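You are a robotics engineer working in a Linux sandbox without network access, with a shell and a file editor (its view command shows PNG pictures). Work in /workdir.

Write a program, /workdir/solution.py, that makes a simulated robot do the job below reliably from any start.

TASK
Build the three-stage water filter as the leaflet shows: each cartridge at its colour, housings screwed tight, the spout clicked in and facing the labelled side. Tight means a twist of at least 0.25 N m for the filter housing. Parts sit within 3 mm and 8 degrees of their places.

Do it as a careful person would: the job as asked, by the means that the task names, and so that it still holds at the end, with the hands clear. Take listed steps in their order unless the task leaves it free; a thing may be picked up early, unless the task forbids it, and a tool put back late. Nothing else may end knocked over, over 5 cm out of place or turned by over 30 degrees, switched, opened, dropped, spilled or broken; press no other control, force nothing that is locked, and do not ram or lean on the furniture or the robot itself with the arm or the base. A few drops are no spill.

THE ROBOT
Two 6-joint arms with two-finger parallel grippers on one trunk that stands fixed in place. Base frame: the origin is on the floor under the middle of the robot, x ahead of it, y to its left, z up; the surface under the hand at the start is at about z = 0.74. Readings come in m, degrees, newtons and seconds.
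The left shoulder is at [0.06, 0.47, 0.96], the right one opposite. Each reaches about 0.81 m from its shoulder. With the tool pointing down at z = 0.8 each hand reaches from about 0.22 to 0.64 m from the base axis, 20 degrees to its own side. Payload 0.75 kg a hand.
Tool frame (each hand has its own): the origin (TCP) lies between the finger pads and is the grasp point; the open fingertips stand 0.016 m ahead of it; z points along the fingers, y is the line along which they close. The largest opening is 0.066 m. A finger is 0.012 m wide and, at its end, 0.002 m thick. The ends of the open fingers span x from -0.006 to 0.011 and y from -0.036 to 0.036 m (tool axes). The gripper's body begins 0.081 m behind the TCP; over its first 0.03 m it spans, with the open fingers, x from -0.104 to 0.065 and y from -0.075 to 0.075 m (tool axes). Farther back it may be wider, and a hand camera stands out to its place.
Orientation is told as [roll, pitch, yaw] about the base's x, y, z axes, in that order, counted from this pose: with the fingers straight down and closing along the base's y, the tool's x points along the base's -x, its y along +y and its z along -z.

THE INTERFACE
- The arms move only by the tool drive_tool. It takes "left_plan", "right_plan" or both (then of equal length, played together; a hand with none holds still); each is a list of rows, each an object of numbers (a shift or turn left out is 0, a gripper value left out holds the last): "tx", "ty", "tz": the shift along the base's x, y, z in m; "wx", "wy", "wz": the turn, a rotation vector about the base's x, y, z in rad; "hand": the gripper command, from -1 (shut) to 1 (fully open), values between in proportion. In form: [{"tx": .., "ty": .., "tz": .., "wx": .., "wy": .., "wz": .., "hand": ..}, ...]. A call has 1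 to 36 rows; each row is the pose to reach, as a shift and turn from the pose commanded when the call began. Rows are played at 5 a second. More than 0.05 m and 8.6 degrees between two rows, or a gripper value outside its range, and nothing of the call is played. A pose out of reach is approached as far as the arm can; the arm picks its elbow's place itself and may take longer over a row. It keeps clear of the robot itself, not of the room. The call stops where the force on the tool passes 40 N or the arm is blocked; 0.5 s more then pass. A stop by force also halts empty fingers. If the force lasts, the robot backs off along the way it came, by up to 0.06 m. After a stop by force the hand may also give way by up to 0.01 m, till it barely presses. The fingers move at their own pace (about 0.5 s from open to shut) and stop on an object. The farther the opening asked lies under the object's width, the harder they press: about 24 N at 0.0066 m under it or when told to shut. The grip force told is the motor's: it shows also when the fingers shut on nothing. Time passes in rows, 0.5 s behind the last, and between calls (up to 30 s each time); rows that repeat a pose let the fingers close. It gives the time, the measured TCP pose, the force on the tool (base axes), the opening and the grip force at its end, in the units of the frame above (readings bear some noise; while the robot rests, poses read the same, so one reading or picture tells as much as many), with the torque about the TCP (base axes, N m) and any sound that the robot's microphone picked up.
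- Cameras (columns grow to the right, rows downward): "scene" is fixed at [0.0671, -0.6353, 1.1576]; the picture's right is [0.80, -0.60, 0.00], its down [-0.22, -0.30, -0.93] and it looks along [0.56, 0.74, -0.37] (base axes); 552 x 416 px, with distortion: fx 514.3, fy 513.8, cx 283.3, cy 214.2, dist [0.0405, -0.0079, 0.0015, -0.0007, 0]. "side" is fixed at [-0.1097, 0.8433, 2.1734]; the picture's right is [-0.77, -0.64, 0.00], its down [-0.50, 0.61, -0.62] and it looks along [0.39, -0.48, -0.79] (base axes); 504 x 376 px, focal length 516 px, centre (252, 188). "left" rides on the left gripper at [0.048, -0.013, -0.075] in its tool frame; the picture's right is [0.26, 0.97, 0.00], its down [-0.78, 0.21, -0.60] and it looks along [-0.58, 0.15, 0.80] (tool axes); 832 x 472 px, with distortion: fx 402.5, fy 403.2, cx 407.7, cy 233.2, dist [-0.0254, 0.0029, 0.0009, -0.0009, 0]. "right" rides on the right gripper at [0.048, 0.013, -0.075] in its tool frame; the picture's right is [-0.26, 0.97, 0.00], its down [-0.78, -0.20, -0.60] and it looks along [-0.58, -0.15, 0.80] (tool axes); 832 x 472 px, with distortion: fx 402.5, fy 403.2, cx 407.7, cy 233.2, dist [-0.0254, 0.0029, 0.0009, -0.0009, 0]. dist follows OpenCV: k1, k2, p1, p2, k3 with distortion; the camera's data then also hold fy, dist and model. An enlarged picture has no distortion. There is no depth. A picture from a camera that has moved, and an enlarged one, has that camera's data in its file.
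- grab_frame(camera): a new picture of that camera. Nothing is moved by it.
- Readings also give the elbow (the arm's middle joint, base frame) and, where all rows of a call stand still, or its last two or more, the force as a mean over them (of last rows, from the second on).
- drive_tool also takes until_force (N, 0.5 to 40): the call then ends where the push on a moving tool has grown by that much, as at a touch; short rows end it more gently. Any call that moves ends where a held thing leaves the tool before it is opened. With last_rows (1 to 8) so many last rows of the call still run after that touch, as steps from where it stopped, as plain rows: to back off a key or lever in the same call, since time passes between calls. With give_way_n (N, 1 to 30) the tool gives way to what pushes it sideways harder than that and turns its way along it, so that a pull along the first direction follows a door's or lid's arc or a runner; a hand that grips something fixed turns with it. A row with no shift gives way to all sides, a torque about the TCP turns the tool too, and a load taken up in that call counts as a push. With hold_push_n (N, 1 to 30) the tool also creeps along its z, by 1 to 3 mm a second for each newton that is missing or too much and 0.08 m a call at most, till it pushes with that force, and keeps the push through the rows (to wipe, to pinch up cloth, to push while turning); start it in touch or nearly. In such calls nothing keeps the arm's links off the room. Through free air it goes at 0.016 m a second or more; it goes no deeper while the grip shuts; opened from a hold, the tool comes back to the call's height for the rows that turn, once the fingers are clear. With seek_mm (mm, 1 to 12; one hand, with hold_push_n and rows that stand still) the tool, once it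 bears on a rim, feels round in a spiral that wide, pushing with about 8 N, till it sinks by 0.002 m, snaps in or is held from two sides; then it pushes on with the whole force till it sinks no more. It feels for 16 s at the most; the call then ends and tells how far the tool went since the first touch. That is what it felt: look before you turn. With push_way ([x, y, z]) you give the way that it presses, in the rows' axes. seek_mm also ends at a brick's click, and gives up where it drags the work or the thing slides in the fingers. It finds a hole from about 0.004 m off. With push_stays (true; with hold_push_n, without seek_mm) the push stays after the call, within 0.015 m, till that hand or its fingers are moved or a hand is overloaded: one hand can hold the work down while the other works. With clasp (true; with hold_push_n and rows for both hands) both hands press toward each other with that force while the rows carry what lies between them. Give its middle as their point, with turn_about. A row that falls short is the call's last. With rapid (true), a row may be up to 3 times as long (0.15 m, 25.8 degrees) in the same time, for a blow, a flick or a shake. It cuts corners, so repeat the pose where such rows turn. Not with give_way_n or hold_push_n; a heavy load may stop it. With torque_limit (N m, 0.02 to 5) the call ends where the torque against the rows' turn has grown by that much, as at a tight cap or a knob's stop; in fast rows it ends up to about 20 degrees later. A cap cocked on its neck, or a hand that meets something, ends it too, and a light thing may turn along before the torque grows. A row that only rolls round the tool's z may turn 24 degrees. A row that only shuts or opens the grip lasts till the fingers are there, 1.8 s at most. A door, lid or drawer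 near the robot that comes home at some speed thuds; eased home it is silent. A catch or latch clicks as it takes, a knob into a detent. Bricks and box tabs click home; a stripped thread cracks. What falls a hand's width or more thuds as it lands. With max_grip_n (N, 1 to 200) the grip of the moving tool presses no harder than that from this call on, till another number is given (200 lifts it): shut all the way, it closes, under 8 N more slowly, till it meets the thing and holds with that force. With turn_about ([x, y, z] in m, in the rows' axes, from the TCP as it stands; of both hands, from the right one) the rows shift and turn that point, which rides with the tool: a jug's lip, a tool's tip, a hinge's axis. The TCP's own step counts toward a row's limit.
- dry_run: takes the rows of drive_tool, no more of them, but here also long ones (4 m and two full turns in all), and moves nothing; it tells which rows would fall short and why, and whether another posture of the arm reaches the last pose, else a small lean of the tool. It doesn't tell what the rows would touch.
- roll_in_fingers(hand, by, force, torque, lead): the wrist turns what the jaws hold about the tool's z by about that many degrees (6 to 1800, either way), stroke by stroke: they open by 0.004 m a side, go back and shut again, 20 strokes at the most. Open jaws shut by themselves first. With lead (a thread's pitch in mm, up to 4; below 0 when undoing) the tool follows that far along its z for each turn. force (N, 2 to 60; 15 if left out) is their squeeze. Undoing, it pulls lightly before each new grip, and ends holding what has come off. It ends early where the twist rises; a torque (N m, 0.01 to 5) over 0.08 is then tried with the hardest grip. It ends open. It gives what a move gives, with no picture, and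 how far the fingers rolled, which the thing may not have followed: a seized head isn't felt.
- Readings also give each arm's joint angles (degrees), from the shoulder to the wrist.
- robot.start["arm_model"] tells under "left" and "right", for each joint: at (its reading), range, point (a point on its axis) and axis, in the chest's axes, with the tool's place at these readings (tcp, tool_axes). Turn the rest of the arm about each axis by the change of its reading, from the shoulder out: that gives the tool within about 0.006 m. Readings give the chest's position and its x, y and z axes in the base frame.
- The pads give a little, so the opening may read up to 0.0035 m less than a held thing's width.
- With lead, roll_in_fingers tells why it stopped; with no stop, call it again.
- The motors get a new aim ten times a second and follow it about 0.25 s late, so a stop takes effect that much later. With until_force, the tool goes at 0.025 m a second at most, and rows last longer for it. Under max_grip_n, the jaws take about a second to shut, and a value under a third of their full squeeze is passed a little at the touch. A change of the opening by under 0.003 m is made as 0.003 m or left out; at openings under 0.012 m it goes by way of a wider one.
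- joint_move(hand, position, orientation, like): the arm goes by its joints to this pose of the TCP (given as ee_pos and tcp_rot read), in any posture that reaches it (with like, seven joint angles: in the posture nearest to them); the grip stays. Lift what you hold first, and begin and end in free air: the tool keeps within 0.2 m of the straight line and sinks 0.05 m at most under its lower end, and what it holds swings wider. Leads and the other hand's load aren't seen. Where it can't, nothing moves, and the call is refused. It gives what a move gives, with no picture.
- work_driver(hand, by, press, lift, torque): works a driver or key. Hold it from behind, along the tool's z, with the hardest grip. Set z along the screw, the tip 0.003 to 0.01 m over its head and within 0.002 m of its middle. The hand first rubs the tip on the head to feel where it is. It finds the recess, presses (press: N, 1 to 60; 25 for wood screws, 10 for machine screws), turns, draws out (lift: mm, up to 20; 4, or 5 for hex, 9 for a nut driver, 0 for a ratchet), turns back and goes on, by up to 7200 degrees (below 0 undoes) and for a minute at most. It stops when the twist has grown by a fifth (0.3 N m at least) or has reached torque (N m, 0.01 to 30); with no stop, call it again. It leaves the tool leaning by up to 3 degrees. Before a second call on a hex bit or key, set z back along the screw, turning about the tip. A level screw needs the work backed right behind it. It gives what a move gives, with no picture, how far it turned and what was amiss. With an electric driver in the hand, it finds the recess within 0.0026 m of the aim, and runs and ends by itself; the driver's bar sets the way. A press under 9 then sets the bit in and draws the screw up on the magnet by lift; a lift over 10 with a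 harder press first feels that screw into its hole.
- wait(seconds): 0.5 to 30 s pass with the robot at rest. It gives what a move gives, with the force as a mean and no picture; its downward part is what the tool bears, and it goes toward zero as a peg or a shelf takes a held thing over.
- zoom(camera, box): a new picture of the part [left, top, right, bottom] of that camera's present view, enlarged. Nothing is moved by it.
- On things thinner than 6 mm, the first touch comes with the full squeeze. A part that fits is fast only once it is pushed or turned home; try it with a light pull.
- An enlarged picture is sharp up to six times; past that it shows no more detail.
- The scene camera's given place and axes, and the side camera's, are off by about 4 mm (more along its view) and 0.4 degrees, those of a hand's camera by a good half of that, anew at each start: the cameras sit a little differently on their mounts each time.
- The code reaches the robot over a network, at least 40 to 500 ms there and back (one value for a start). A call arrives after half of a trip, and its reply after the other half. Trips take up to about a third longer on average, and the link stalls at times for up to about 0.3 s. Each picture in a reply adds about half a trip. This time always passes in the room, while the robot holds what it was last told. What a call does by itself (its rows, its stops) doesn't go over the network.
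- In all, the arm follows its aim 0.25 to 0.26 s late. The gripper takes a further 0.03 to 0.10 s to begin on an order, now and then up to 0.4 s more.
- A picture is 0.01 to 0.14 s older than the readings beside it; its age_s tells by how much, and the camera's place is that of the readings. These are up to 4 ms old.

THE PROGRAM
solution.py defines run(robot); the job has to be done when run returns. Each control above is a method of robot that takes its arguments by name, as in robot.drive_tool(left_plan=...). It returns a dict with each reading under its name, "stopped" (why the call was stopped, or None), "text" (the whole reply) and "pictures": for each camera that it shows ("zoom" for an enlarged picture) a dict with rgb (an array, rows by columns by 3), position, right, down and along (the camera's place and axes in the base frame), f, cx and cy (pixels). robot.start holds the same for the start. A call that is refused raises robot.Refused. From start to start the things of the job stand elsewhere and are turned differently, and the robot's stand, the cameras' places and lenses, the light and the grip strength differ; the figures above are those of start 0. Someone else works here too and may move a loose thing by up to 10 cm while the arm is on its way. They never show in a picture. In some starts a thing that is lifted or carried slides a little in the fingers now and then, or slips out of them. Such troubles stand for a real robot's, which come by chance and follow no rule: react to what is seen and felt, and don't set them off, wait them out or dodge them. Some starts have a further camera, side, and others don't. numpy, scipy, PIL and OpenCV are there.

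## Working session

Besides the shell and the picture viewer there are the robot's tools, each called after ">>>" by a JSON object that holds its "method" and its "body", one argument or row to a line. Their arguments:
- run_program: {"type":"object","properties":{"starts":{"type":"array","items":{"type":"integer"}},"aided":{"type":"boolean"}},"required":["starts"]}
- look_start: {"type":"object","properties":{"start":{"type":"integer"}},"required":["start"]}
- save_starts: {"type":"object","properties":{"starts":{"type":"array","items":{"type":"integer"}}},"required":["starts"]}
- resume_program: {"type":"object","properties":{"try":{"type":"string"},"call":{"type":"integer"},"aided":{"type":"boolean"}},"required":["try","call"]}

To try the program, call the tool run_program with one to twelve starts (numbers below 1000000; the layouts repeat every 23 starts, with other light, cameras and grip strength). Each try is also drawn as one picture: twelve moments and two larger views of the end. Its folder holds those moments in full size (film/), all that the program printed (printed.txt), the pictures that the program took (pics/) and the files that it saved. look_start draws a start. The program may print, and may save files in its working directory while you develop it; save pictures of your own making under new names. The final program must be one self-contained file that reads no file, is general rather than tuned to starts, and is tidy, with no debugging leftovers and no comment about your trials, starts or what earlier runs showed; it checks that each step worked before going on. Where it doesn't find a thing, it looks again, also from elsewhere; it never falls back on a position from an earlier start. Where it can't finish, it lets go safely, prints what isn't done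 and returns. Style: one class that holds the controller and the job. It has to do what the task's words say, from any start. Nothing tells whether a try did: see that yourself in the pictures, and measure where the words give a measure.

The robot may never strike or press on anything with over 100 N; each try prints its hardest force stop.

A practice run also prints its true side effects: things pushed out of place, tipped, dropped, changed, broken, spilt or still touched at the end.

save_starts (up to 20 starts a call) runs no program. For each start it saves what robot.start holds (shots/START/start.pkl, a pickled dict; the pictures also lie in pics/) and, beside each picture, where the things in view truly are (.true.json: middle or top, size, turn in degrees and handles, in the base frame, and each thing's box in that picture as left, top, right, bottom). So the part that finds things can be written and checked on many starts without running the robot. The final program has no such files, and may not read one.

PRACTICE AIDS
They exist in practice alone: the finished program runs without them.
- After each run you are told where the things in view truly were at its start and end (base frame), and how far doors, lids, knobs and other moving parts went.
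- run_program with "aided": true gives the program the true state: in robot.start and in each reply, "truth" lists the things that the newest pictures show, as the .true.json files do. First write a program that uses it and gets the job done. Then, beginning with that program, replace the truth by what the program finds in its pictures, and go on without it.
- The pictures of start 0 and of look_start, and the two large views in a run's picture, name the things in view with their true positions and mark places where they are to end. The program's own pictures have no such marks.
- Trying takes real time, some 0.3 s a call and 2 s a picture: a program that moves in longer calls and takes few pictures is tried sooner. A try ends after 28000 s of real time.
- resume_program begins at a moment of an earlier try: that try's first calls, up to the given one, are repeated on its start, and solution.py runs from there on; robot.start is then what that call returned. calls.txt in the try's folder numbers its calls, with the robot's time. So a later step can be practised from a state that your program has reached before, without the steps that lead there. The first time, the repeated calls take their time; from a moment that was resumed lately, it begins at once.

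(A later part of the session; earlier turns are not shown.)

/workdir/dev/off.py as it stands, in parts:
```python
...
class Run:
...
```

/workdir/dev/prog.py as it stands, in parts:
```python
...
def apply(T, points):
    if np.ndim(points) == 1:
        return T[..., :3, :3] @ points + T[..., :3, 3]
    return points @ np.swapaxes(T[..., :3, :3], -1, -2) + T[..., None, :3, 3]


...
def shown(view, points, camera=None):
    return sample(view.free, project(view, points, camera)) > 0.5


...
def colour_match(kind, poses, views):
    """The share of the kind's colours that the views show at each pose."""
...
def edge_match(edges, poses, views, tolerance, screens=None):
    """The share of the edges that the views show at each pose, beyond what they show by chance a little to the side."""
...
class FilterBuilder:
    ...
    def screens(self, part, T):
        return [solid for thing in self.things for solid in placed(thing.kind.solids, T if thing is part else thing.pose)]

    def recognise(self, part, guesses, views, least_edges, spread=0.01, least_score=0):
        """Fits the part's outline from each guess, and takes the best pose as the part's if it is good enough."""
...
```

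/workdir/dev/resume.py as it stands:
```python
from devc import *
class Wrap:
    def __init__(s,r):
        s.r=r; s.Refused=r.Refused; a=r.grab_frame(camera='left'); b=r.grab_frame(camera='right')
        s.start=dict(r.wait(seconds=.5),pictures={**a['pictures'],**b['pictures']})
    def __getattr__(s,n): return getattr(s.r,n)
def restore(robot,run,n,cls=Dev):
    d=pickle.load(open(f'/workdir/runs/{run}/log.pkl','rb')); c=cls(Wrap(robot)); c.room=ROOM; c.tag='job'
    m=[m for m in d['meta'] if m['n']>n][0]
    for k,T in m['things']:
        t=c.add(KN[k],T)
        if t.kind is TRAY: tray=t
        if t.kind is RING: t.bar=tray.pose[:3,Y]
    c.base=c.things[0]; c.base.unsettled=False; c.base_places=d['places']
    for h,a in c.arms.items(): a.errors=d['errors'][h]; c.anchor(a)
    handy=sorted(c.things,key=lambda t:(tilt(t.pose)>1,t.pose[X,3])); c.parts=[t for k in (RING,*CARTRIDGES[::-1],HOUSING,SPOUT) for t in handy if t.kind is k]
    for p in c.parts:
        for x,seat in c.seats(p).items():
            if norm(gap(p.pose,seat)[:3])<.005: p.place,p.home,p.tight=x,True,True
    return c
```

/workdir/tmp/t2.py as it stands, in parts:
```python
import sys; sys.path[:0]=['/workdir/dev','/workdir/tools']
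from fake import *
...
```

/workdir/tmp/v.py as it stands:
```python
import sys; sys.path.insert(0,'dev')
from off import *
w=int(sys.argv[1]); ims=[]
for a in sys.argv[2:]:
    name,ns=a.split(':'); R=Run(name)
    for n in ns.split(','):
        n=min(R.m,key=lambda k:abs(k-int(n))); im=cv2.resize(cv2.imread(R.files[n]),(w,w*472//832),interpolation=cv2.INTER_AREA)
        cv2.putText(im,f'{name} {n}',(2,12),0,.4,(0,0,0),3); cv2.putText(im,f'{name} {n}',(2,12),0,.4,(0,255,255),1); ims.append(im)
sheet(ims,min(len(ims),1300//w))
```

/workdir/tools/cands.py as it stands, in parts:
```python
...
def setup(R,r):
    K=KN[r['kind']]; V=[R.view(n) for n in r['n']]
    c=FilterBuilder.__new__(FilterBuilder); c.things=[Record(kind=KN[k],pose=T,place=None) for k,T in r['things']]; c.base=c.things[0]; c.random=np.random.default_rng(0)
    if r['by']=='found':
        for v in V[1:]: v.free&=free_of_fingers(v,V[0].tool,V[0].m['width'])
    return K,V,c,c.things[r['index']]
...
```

```bash
cd /workdir && cat tools/cands.py | cut -c1-250 | head -20; cat > tmp/t3.py <<'E'
import sys; sys.path.insert(0,'/workdir/tools')
from cands import *
R=Run('035_start78'); true=[r for r in R.recs if r['kind']=='spout' and r['ok'] and 940<r['n'][-1]<=964][-1]['pose']
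for r in R.recs:
    if r['kind']=='spout' and r['by']=='spot' and 680<r['n'][-1]<945:
        K,V,c,p=setup(R,r); c.recognise(p,[true],V,-1,least_score=-9)
        print(r['n'],r['ok'],'true e%.2f c%.2f'%(edge_match(K.edges,p.pose,V,.8*MM,c.screens(p,p.pose)),colour_match(K,p.pose,V)),'raw %.2f'%edge_match(K.edges,p.pose,V,4.8*MM),[round(float(shown(v,apply(true,K.marks)).mean()),1) for v in V])
E
OMP_NUM_THREADS=1 python tmp/t3.py | head -24; python tmp/v.py 430 035_start78:680,682,686,688,690,692
```

```text
"""cands.py RUN...: true and false candidate fits for recorded recognitions"""
import sys; sys.path.insert(0,'/workdir/dev')
from off import *
def setup(R,r):
    K=KN[r['kind']]; V=[R.view(n) for n in r['n']]
    c=FilterBuilder.__new__(FilterBuilder); c.things=[Record(kind=KN[k],pose=T,place=None) for k,T in r['things']]; c.base=c.things[0]; c.random=np.random.default_rng(0)
    if r['by']=='found':
        for v in V[1:]: v.free&=free_of_fingers(v,V[0].tool,V[0].m['width'])
    return K,V,c,c.things[r['index']]
def truths(R,r):
    ns=[n for n in R.m if r['n'][0]<=n<=r['n'][-1]]
    return [t for n in ns for t in R.m[n]['truth'] or [] if known(t) and true_thing(t)[0].name==r['kind']]
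def error(K,T,tr):
    return min([max(norm(t['centre']-middle(K,T))*1000,min(abs(t['tilt']-tilt(T)/DEG),99 if K in(SPOUT,HOUSING) else abs(180-t['tilt']-tilt(T)/DEG))*.6) for t in tr]+[99])
if __name__=='__main__':
  for name in sys.argv[1:]:
    R=Run(name); out=[]; cnt={}; seen=set()
    for i,r in enumerate(R.recs):
        if r['kind'] in('base','tray') or R.m[r['n'][-1]]['tag']!='job' or r['by']=='measure_held' or tuple(r['n']) in seen: continue
        key=(r['kind'],r['by']); cnt[key]=cnt.get(key,0)+1; seen.add(tuple(r['n']))
[680, 682] False true e0.49 c0.65 raw 0.70 [0.2, 0.3]
[685, 687, 689, 692, 694] False true e0.48 c0.88 raw 0.79 [0.6, 0.6, 1.0, 0.7, 1.0]
[697, 700, 702, 704, 706] False true e0.43 c0.86 raw 0.76 [0.9, 1.0, 0.5, 0.3, 1.0]
[709, 712, 714, 716, 718] True true e0.53 c0.79 raw 0.73 [0.7, 0.0, 0.5, 0.4, 0.0]
[720, 722] False true e0.62 c0.77 raw 0.74 [0.7, 0.8]
[725, 727, 729, 731, 733] True true e0.33 c0.74 raw 0.60 [0.0, 0.0, 1.0, 0.0, 0.0]
[736, 738] False true e0.53 c0.68 raw 0.67 [0.2, 0.3]
[741, 743, 745, 747, 749] False true e0.26 c0.16 raw 0.34 [0.0, 0.3, 0.0, 0.8, 0.0]
[758, 760] False true e0.62 c0.79 raw 0.80 [0.3, 1.0]
[763, 765, 767, 769, 771] False true e0.33 c0.81 raw 0.65 [1.0, 1.0, 0.9, 1.0, 1.0]
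[775, 778, 781, 784, 786] False true e0.43 c0.89 raw 0.75 [0.5, 0.5, 0.4, 1.0, 0.4]
[789, 791, 793, 795, 797] True true e0.50 c0.78 raw 0.71 [1.0, 0.0, 0.2, 0.0, 0.6]
[799, 801] False true e0.00 c0.00 raw 0.00 [0.0, 0.0]
[804, 806, 808, 810, 812] False true e0.37 c0.78 raw 0.64 [0.0, 0.1, 0.2, 0.1, 1.0]
[815, 817, 819, 821, 823] True true e0.07 c0.34 raw 0.10 [0.0, 0.0, 0.0, 1.0, 0.0]
[825, 827] False true e0.00 c0.00 raw 0.00 [0.0, 0.0]
[836, 838] False true e0.59 c0.78 raw 0.78 [0.3, 0.7]
[841, 843, 845, 847, 849] False true e0.38 c0.81 raw 0.65 [1.0, 0.7, 1.0, 1.0, 1.0]
[852, 854, 856, 858, 860] False true e0.34 c0.80 raw 0.62 [0.7, 1.0, 1.0, 0.4, 0.4]
[863, 865, 867, 869, 871] True true e0.36 c0.79 raw 0.67 [0.2, 0.2, 0.2, 0.8, 0.0]
[873, 875] False true e0.00 c0.00 raw 0.00 [0.0, 0.0]
[878, 880, 883, 886, 888] False true e0.36 c0.74 raw 0.53 [0.0, 0.1, 0.3, 0.1, 0.2]
[891, 893, 895, 897, 900] False true e0.17 c0.23 raw 0.32 [0.0, 1.0, 0.0, 0.0, 0.0]
[909, 911] False true e0.65 c0.78 raw 0.79 [0.5, 0.3]
```

View /workdir/tmp/a.png

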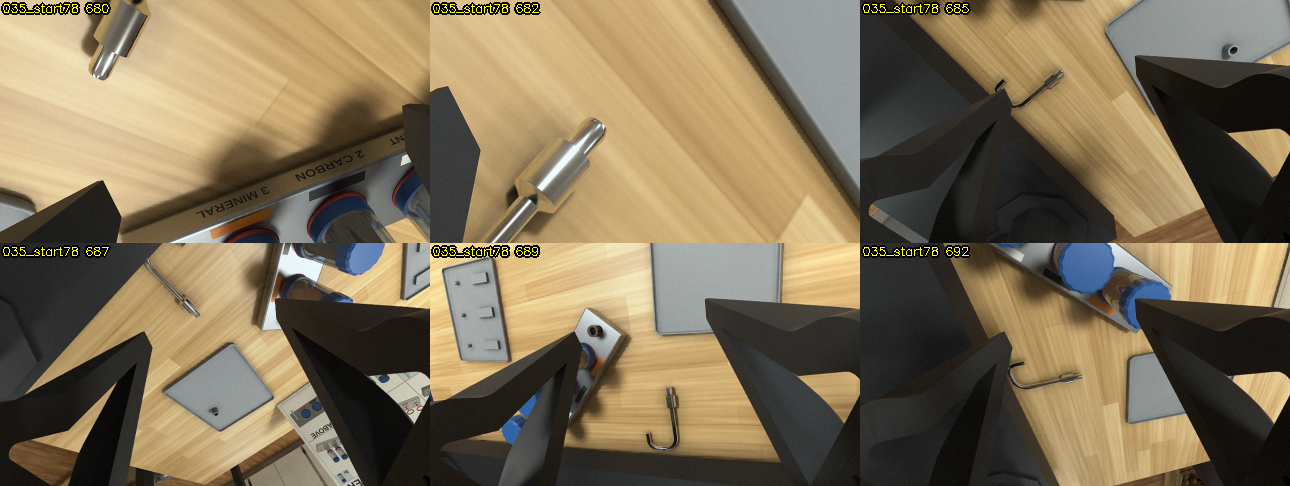

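```bash
cd /workdir; wc -l src/*.py; cat src/85_parts.py
```

```text
  161 src/10_geometry.py
  107 src/20_arm.py
  124 src/30_dots.py
  124 src/40_kinds.py
  187 src/50_outline.py
   39 src/55_slide.py
  185 src/60_motion.py
  143 src/70_looking.py
  110 src/75_stock.py
   68 src/80_base.py
  298 src/85_parts.py
   88 src/90_job.py
 1634 total

    # Handling parts

    def plan_hold(self, part, start, goals, rise):
        """The best arm, side and grip with which to take the part from the start and lower it to one of the goals; None
        if no grip serves at both ends."""
        kind, options = part.kind, []
        stances = (kind.turns[:, None] @ kind.slants).reshape(-1, 1, 4, 4)
        picks, puts = start @ stances @ kind.holds, goals[:, None] @ kind.holds
        sight = np.pi - tilt(kind.holds @ CAMERA_MOUNT["left"])
        awkward = kind.costs + 0.5 * (np.pi - tilt(kind.holds))
        if kind is RING:
            awkward = awkward + 0.4 * abs(picks[..., Z, Y]) + 3 * (picks[..., :3, Y] @ part.bar) ** 2
        else:
            awkward = awkward + 2 * abs(picks[..., Z, Y]) + 0.4 * abs(sight - 60 * DEG)
        ways = (picks, -(kind.depths[:, None] + 0.03) * picks[..., :3, Z]), (picks, 0.04 * UP), (puts, rise * UP)
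        for arm in self.arms.values():
            reach, lift, put = (self.ease(arm, tools, back, kind.opening, [part]) for tools, back in ways)
            ease = np.minimum(np.minimum(reach, lift), put.max(0, initial=0))
            merit = np.where(ease > 0.1, ease + 0.1 * (reach + lift) - awkward, -np.inf)
            options.append((merit.max(), arm, *np.unravel_index(merit.argmax(), merit.shape)))
        merit, arm, stance, hold = max(options, key=lambda option: option[0])
        return (arm, stances[stance, 0], hold) if merit > -np.inf else None

    def resting_places(self, part, rests):
        """Poses in which the part would have room on the table."""
        spots = self.random.uniform([0.28, -0.45, -np.pi], [0.56, 0.45, np.pi], (1500, 3))
        places = flat_pose(spots) @ self.random.choice(rests, len(spots))
        room = distance_to(self.surroundings(part), apply(places, part.kind.marks), 0.04).min(1)
        return places[np.argsort(-room, kind="stable")[:250]]

    def stopovers(self, part, goals, rise, reachable):
        """Resting places that can be reached now, and from which the part could be taken to one of the goals."""
        places = (T @ part.kind.turns for T in self.resting_places(part, part.kind.rests[part.kind is SPOUT:]))
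        useful = (place for place in places if reachable(place) and self.plan_hold(part, place[0], goals, rise))
        return np.reshape([*islice(useful, 6)], (-1, 4, 4))

    def can_put(self, arm, goals, rise):
        return self.ease(arm, goals @ inverse(arm.grasp), rise * UP, arm.held.kind.opening, ()).max(initial=0) > 0

    def carry(self, part, goals, rise):
        """Takes the part to one of the goals or, if the grip has to be changed for that, to a stopover; whether it got to
        the goal."""
        arm = self.holder()
        if arm and (arm.held is not part or arm.fumbles > (8 if part.kind is SPOUT else 3)):
            self.set_down(arm)
            return False
        if not arm:
            def plan_for(places, height=HOVER):
                return self.plan_hold(part, part.pose, places, height)

            plan = plan_for(goals, rise)
            if not plan and plan_for(part.pose @ part.kind.turns):
                plan = plan_for(self.stopovers(part, goals, rise, plan_for))
            if not plan:
                self.pull_clear(part)
                return False
            arm = self.pick(part, *plan)
            if part.kind is SPOUT and tilt(part.pose) < 10 * DEG:
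                self.draw_out(arm)
            else:
                self.shift(arm, (max(rise, 0.04) if norm(gap(part.pose, goals[0])[:2]) < 0.02 else 0.04) * UP, 0.25)
        arm.fumbles += 1
        if self.can_put(arm, goals, rise):
            self.put(arm, goals, rise)
            return True
        self.measure_held(arm)
        self.set_down(arm, self.stopovers(part, goals, rise, lambda places: self.can_put(arm, places, HOVER)))
        return False

    def holder(self):
        return next((arm for arm in self.arms.values() if arm.held), None)

    def pick(self, part, arm, stance, hold):
        kind = part.kind
        aim, depth = stance @ kind.holds[hold], kind.depths[hold]
        self.make_way(arm)
        arm.opening = kind.opening
        self.travel(arm, part.pose @ aim @ pose(place=-(depth + 0.03) * UP))
        if not self.recognise(part, [part.pose], [self.look(arm, apply(part.pose, kind.marks))], 0.3, 1 * MM):
            raise RuntimeError(f"the {kind.name} is no longer where it was")
        for back in (depth + 8 * MM, 0):
            T = part.pose @ aim @ pose(place=-back * UP)
            self.glide(arm, T, 0.3)
            self.settle(arm, T, FINGERTIP, 1.1 * MM)
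        self.grip(arm, 0)
        arm.held, arm.grasp, arm.fumbles = part, inverse(kind.holds[hold]), 0
        part.tight, self.snapped = None, False
        self.check_grip(arm, kind.width - 6 * MM, kind.width + 4 * MM)
        return arm

    def draw_out(self, arm):
        """Sets the spout upright and lifts it out of its sleeve; puts it back if the tray is felt or seen to come along."""
        part, start = arm.held, self.tool(arm, arm.goal)
        tray = min((thing for thing in self.things if thing.kind is TRAY), key=lambda thing: norm(gap(thing.pose, start)[:3]))
        self.glide(arm, pose(rot(Z, bearing(part.pose[:, X])), part.pose[:3, 3]) @ inverse(arm.grasp), 0.1)
        before = edge_match(TRAY.edges, tray.pose, [self.look(arm)], 2 * MM)
        self.shift(arm, 0.04 * UP, 0.15)
        after = edge_match(TRAY.edges, tray.pose, [self.look(arm)], 2 * MM)
        sag = gap(self.tool(arm, arm.goal), self.tool(arm))[Z]
        if sag > (5 + part.tries / 2) * MM or sag > part.tries / 2 * MM and after < before / 2 - 0.05:
            self.glide(arm, start, 0.15)
            arm.held = None
            self.let_go(arm, SPOUT.opening)
            raise RuntimeError("the spout sticks in its sleeve")

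    def check_grip(self, arm, least=0, most=WIDE):
        part = arm.held
        part.pose = self.tool(arm) @ arm.grasp
        if not max(least, 0.5 * MM) < arm.width < most:
            arm.held, part.pose, self.lost = None, pose(place=[*part.pose[:2, 3], TABLE]), part
            raise RuntimeError(f"the {part.kind.name} isn't in the fingers")

    def measure_held(self, arm):
        """Finds how the part sits in the fingers. Unless the hand's own camera leaves no doubt, the other hand looks too."""
        self.check_grip(arm)
        part, kind, other = arm.held, arm.held.kind, self.arms[OTHER[arm.hand]]
        marks = apply(part.pose, kind.marks)
        points = np.vstack([marks + 0.012 * side * (self.tool(arm)[:3, X] + UP) for side in (-1, 1)])
        views = [self.look(arm, points)]
        tool = self.tool(arm)

        def found(least_edges):
            guesses = [tool @ arm.grasp, *slipped_poses(kind, tool, arm.grasp, views, self.random)[:3]]
            return self.recognise(part, guesses, views, least_edges, 4 * MM)

        if kind is HOUSING or kind is SPOUT or not found(0.5) or norm(apply(part.pose, kind.marks) - marks).mean() > 5 * MM:
            for _ in range(2):
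                self.take_vantage(other, points, distances=(0.18, 0.36), slopes=(0.2, 0.75), ignore=[part])
                views.append(self.look(other, points))
                views[-1].free &= free_of_fingers(views[-1], tool, arm.width)
            self.park(other)
            self.check_grip(arm)
            if not found(0.38):
                raise RuntimeError(f"the {kind.name} isn't seen in the fingers")
        arm.grasp = inverse(tool) @ part.pose

    def line_up(self, arm, goal, tolerance):
        T = goal @ inverse(arm.grasp)
        if self.ease(arm, T[None], 0 * UP, arm.width, ())[0] < -0.3:
            raise RuntimeError(f"the {arm.held.kind.name} has slipped in the fingers")
        self.glide(arm, T, 0.2)
        self.settle(arm, T, arm.grasp[:3, 3], tolerance)

    def lower(self, arm, goal, depth, speed, slack, **options):
        """Lowers the held part to the goal, and again if it strays by more than the slack and catches; whether it got down."""
        for again in (True, True, True, False):
            self.shift(arm, -depth * UP, speed, **options)
            miss = gap(self.tool(arm) @ arm.grasp, goal)[:3]
            if miss[Z] < 4.5 * MM or norm(miss[:2]) < slack or not again:
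                return miss[Z] < 5.5 * MM
            self.shift(arm, depth * UP - miss * [0.6, 0.6, 0], 0.1)

    def put(self, arm, goals, rise):
        """Brings the held part over the easiest of the goals, lines it up just above what guides it, and lowers it."""
        part, kind, tools = arm.held, arm.held.kind, goals @ inverse(arm.grasp)
        goal = goals[np.argmax(self.ease(arm, tools, rise * UP, kind.opening, ()) - 0.01 * norm(self.posture(arm, tools) - arm.q))]
        self.make_way(arm)
        self.travel(arm, moved(goal, rise * UP) @ inverse(arm.grasp))
        self.measure_held(arm)
        above = rise - HOVER + 4 * MM
        entered = max(above - 13 * MM, 0)
        near = min(entered, 16 * MM)
        offset = circle(5)[2 * part.tries % 5] * np.clip(part.tries - 2, 0, 3) * 0.5 * MM
        self.line_up(arm, moved(goal, offset + above * UP), 1.6 * MM if kind is HOUSING else 0.9 * MM)
        try:
            if not self.lower(arm, moved(goal, offset + entered * UP), above - entered, 0.1, 0.8 * MM):
                raise RuntimeError(f"the {kind.name} doesn't go on")
            self.shift(arm, (near - entered) * UP, 0.2)
            self.measure_held(arm)
            if abs(gap(self.tool(arm) @ arm.grasp, moved(goal, near * UP))[:3] * [1, 1, 0.6]).max() > 7 * MM:
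                raise RuntimeError(f"the {kind.name} has slipped in the fingers")
            self.line_up(arm, moved(goal, near * UP), 1.5 * MM)
        except RuntimeError:
            self.shift(arm, (rise - gap(self.tool(arm) @ arm.grasp, goal)[Z]) * UP, 0.2)
            raise
        self.lower(arm, goal, near, 0.04, 2.2 * MM, push=-2 * UP)
        part.pose = moved(goal, (RING.seat - RING.release) * UP) if kind is RING else self.tool(arm) @ arm.grasp
        arm.held = None
        self.let_go(arm, kind.opening)

    def set_down(self, arm, places=()):
        """Puts the held part on the table, at one of the places if there are any."""
        part, kind = arm.held, arm.held.kind
        if not len(places):
            places = (self.resting_places(part, kind.rests)[:80, None] @ kind.turns[::2]).reshape(-1, 4, 4)
        tools = places @ inverse(arm.grasp)
        ease = self.ease(arm, tools, HOVER * UP, kind.opening, ())
        T = tools[np.argmax(ease + 2 * (ease > 0) - 2 * abs(tools[:, Z, Y]))]
        self.travel(arm, moved(T, HOVER * UP))
        self.shift(arm, -HOVER * UP, 0.1, push=-2 * UP)
        part.pose, arm.held = T @ arm.grasp, None
        self.let_go(arm, kind.opening)

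    def let_go(self, arm, opening):
        """Opens the fingers and takes them away upward or, if they would catch on something there, backward."""
        self.grip(arm, opening)
        T, options = self.tool(arm, arm.goal), []
        for way, merit in ((UP, 3 * MM), (-T[:3, Z], 0)):
            path = self.line(arm, T, moved(T, 0.065 * way))
            path = filled([arm.goal, arm.goal, *path[joint_margin(path) > -1 * DEG]])
            options.append((self.clearance(arm, path, opening).clip(None, 1 * MM).min() + merit, path))
        self.follow(arm, max(options, key=lambda option: option[0])[1], 0.3)

    def withdraw(self):
        """Notes a lost part, and takes an empty hand off whatever it may touch."""
        for arm in self.arms.values():
            self.anchor(arm)
            if arm.held:
                with suppress(RuntimeError):
                    self.check_grip(arm)
            if not arm.held and self.clearance(arm, arm.q) < 8 * MM:
                self.let_go(arm, min(arm.width + 16 * MM, WIDE))

    # Driving parts home

    def approach(self, part, tools, opening, awkward=0):
        """Lines up the better arm a little above the easiest of the tool poses."""
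        arms = list(self.arms.values())
        ease = np.array([self.ease(arm, tools, 0.04 * UP, opening, [part, self.base]) for arm in arms])
        if ease.max() < -0.1:
            raise RuntimeError(f"the {part.kind.name} can't be reached")
        hand, best = np.unravel_index(np.where(ease < -0.1, -np.inf, ease - awkward).argmax(), ease.shape)
        arm, T = arms[hand], tools[best]
        arm.opening = opening
        self.make_way(arm)
        self.travel(arm, moved(T, 0.04 * UP))
        self.settle(arm, moved(T, 0.04 * UP), FINGERTIP)
        return arm

    def pull_clear(self, part):
        """Draws a lying part along under the fingertips, away from what it lies against."""
        marks, middle = apply(part.pose, part.kind.marks), centre(part.kind, part.pose)
        if np.ptp(marks[:, Z]) > 0.085:
            raise RuntimeError(f"the {part.kind.name} can't be reached")
        room = distance_to(self.surroundings(part), marks + 0.02 * circle(24)[:, None], 0.03)
        way = circle(24)[np.argmax(room.min(1) + room.mean(1) - 0.03 * abs(circle(24) @ part.pose[:3, Z]) - 0.002 * circle(24)[:, X])]
        top = xyz(*middle[:2], middle[Z] + part.kind.width / 2 - 2 * MM) - 0.25 * part.kind.width * way
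        tools = pose(rot(Z, bearing(way)), top) @ holds((0, 0, 0), range(-50, 51, 10), (3, 0, 16))
        arm = self.approach(part, tools, 50 * MM, np.pi - tilt(tools))
        self.shift(arm, -0.04 * UP, 0.15, push=-3 * UP)
        self.shift(arm, 0.04 * way, 0.06, push=-3 * UP)
        part.pose = moved(part.pose, 0.02 * way)
        self.let_go(arm, arm.opening)

    def press_ring(self, part, seat):
        """Pushes the ring down with a finger on either side of the neck, one of them where the ring is highest."""
        tools = ((seat @ SPINS)[:, None] @ holds((0, 0, 4), [0, 10, 20], (3, 0, 16))).reshape(-1, 4, 4)
        askew = abs(dot(tools[:, :2, X], unit(part.pose[:2, Z])))
        arm = self.approach(part, tools, 50 * MM, 0.5 * askew + np.pi - tilt(tools))
        self.shift(arm, -0.04 * UP, 0.15, push=-4 * UP)
        self.shift(arm, 0.04 * UP)
        part.pose = seat

    def roll(self, arm, angle, speed, pitch=0, **options):
        """Turns the wrist to the angle, following a thread down; whether a limit on the twist ended that."""
        end = self.posture(arm, moved(self.tool(arm, arm.goal), (arm.goal[5] - angle) / (2 * np.pi) * pitch * UP))
        try:
            self.follow(arm, [np.r_[end[:5], angle]], speed, **options)
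        except RuntimeError as stop:
            if "torque" not in str(stop):
                raise
            return True
        return False

    def stroke(self, arm, seat, span, speed, limit):
        """Takes a new grip on a housing's cap and turns it; whether the twist rose to the limit."""
        self.roll(arm, -span, 1)
        self.settle(arm, pose(self.tool(arm, arm.goal)[:3, :3], [*seat[:2, 3], self.tool(arm)[Z, 3]]))
        self.grip(arm, 0)
        if abs(arm.width - HOUSING.width) > 6 * MM:
            raise RuntimeError("the fingers missed the housing's cap")
        reached = self.roll(arm, span, speed, PITCH, torque_limit=limit)
        self.grip(arm, WIDE)
        return reached

    def screw(self, part, seat):
        """Runs the housing down its thread and tightens it; whether it took more than the twist that is asked."""
        arm = self.approach(part, pose(place=[*seat[:2, 3], part.pose[Z, 3]]) @ SPINS @ HOUSING.holds[0], WIDE)
        self.shift(arm, -0.04 * UP, 0.3)
        tight = any(self.stroke(arm, seat, 150 * DEG, 0.8, 0.15) and self.stroke(arm, seat, 20 * DEG, 0.3, limit)
                    for limit in (0.4, 0.4, 0.4, 0.4, 0.35, 0.3))
        part.pose = seat
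        self.let_go(arm, WIDE)
        return tight

    def click(self, part):
        """Presses on the spout's bend toward its foot, harder and harder; whether it was heard to snap in."""
        crest = part.pose @ pose(ACROSS, [37 * MM, 0, SPOUT.height])
        tools = crest @ holds((0, 0, 0), range(-30, 31, 10), (3, 0, 16))
        arm = self.approach(part, tools, 20 * MM, np.pi - tilt(tools))
        self.shift(arm, -0.04 * UP, 0.15)
        way = unit(apply(part.pose, 18 * MM * UP) - crest[:3, 3])
        for force in range(8, 49, 4):
            if not self.snapped:
                self.follow(arm, [arm.goal], 0.1, push=force * way)
        self.shift(arm, 0.04 * UP, 0.2)
        return self.snapped
```

```bash
cd /workdir; cat src/90_job.py; cat solution.py | tail -80
```

```text
    # The job

    def fit(self, part):
        """Takes the next step with the part, going by where it is seen; whether it is home."""
        kind, held = part.kind, any(arm.held is part for arm in self.arms.values())
        if not held:
            self.locate(part)
        place, seat = max(self.seats(part).items(), key=lambda option: norm(gap(part.pose, option[1])[:2]) < 0.02)
        miss, play = gap(part.pose, seat), kind.release - kind.seat
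        if (held or part.tight is False or norm(miss[:2]) > (3 * MM if kind is HOUSING and miss[Z] > 5 * MM else 6 * MM)
                or abs(miss[Z]) > play + 11 * MM or tilt(part.pose) > 25 * DEG or kind is SPOUT and abs(miss[5]) > 6 * DEG):
            if part.place is not None:
                part.place = None
                raise RuntimeError(f"the {kind.name} doesn't sit right")
            if not self.reopen() and self.carry(part, moved(seat, play * UP) @ kind.turns, kind.entry - kind.release + HOVER):
                part.place = place
            return False
        part.place = place
        if kind is RING and (miss[Z] > 2.2 * MM or tilt(part.pose) > (3 + part.tries / 3) * DEG):
            self.press_ring(part, seat)
        elif kind is HOUSING and (miss[Z] > 3 * MM or not part.tight):
            part.tight = self.screw(part, seat)
        elif kind is SPOUT and not self.snapped:
            self.click(part)
        else:
            return miss[Z] < 3 * MM
        return False

    def reopen(self):
        """After trouble, fitted parts with no housing over them may have moved; whether any have to be seen to again."""
        feet = np.array([part.pose[:3, 3] for part in self.parts if part.kind is HOUSING])
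        exposed = [part for part in self.parts
                   if part.home and part.kind.name in self.doubted and norm(feet - part.pose[:3, 3]).min() > 0.03]
        for part in exposed:
            part.home, part.tries = False, 0
        self.doubted.clear()
        return bool(exposed)

    def advance(self):
        """Takes a step with the first part that isn't home; whether there is nothing more that can be done."""
        part = next((part for part in self.parts if not part.home), None)
        if not part or part.tries > 24:
            return True
        part.tries += 1
        part.home = self.fit(part)
        return False

    def recover(self):
        self.withdraw()
        lost, self.lost = self.lost, None
        if lost:
            self.search(lost)
        if self.parts:
            self.check_base()

    def persist(self, step, limit):
        """Repeats the step till it tells that it is done, and recovers from any trouble on the way."""
        upset = False
        for _ in range(limit):
            try:
                if upset:
                    self.recover()
                upset = False
                if step():
                    return True
            except self.troubles as trouble:
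                print(f"Trying again, since {trouble}.")
                self.doubted.update(kind.name for kind in CARTRIDGES)
                upset = True
        return False

    def run(self):
        if self.persist(self.take_stock, 5) and self.persist(self.fetch_base, 25):
            self.persist(self.advance, 150)
        left = [part.kind.name for part in self.parts if not part.home] if self.parts else ["all parts"]
        print(f"Not fitted: {', '.join(left)}." if left else "The filter is built.")
        with suppress(*self.troubles):
            self.withdraw()
        for arm in self.arms.values():
            with suppress(*self.troubles):
                if arm.held:
                    self.set_down(arm, self.resting_places(arm.held))
                self.park(arm)


def run(robot):
    FilterBuilder(robot).run()
import sys; sys.path.insert(0,'/workdir/dev')
from resume import *
def run(robot):
    print=divert(); c=restore(robot,'035_start86',315)
    def st(tag):
        r=c.reply; tr=r['truth']; p=np.array(r['right_ee_pos'])
        t=[x for x in tr if x['name']=='housing tray']; h=sorted([x for x in tr if x['name']=='filter housing'],key=lambda x:norm(x['centre']-p))
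        print(tag,'H',h[0]['centre'],h[0]['tilt'],h[0]['yaw'],'T',t and (t[0]['centre'],t[0]['tilt'],t[0]['yaw']),'w',r['right_width'],r['right_contact_force'],r['right_ft_torque'],np.round(gap(c.tool(a),c.tool(a,a.goal))*[1000,1000,1000,57,57,57]))
    try:
        part=next(p for p in c.parts if not p.home); a=c.arms['right']
        seat=list(c.seats(part).values())[0]
        c.pick(part,*c.plan_hold(part,part.pose,moved(seat,.002*UP)@SPINS,.129)); st('picked')
        tray=[t for t in c.things if t.kind is TRAY][1]; T0=c.tool(a,a.goal); foot=part.pose[:3,3]
        way=unit((tray.pose[:3,3]-foot)*[1,1,0]); print('jaws',T0[:3,Y],'way',way)
        for ang in (0,15,22,28,34):
            piv=foot+.05*UP; M=pose(turn(np.cross(UP,way)*ang*DEG),piv)@pose(place=-piv)
            c.glide(a,M@T0,.15,push=-25*UP); st('tip %d'%ang)
            if ang>15: c.read(c.robot.wait(seconds=5)); st('wait')
        c.glide(a,M@T0,.15); st('relax')
        c.shift(a,.03*UP,.2); st('lift')
    except Exception: print(traceback.format_exc())
    finally: c.save()
```

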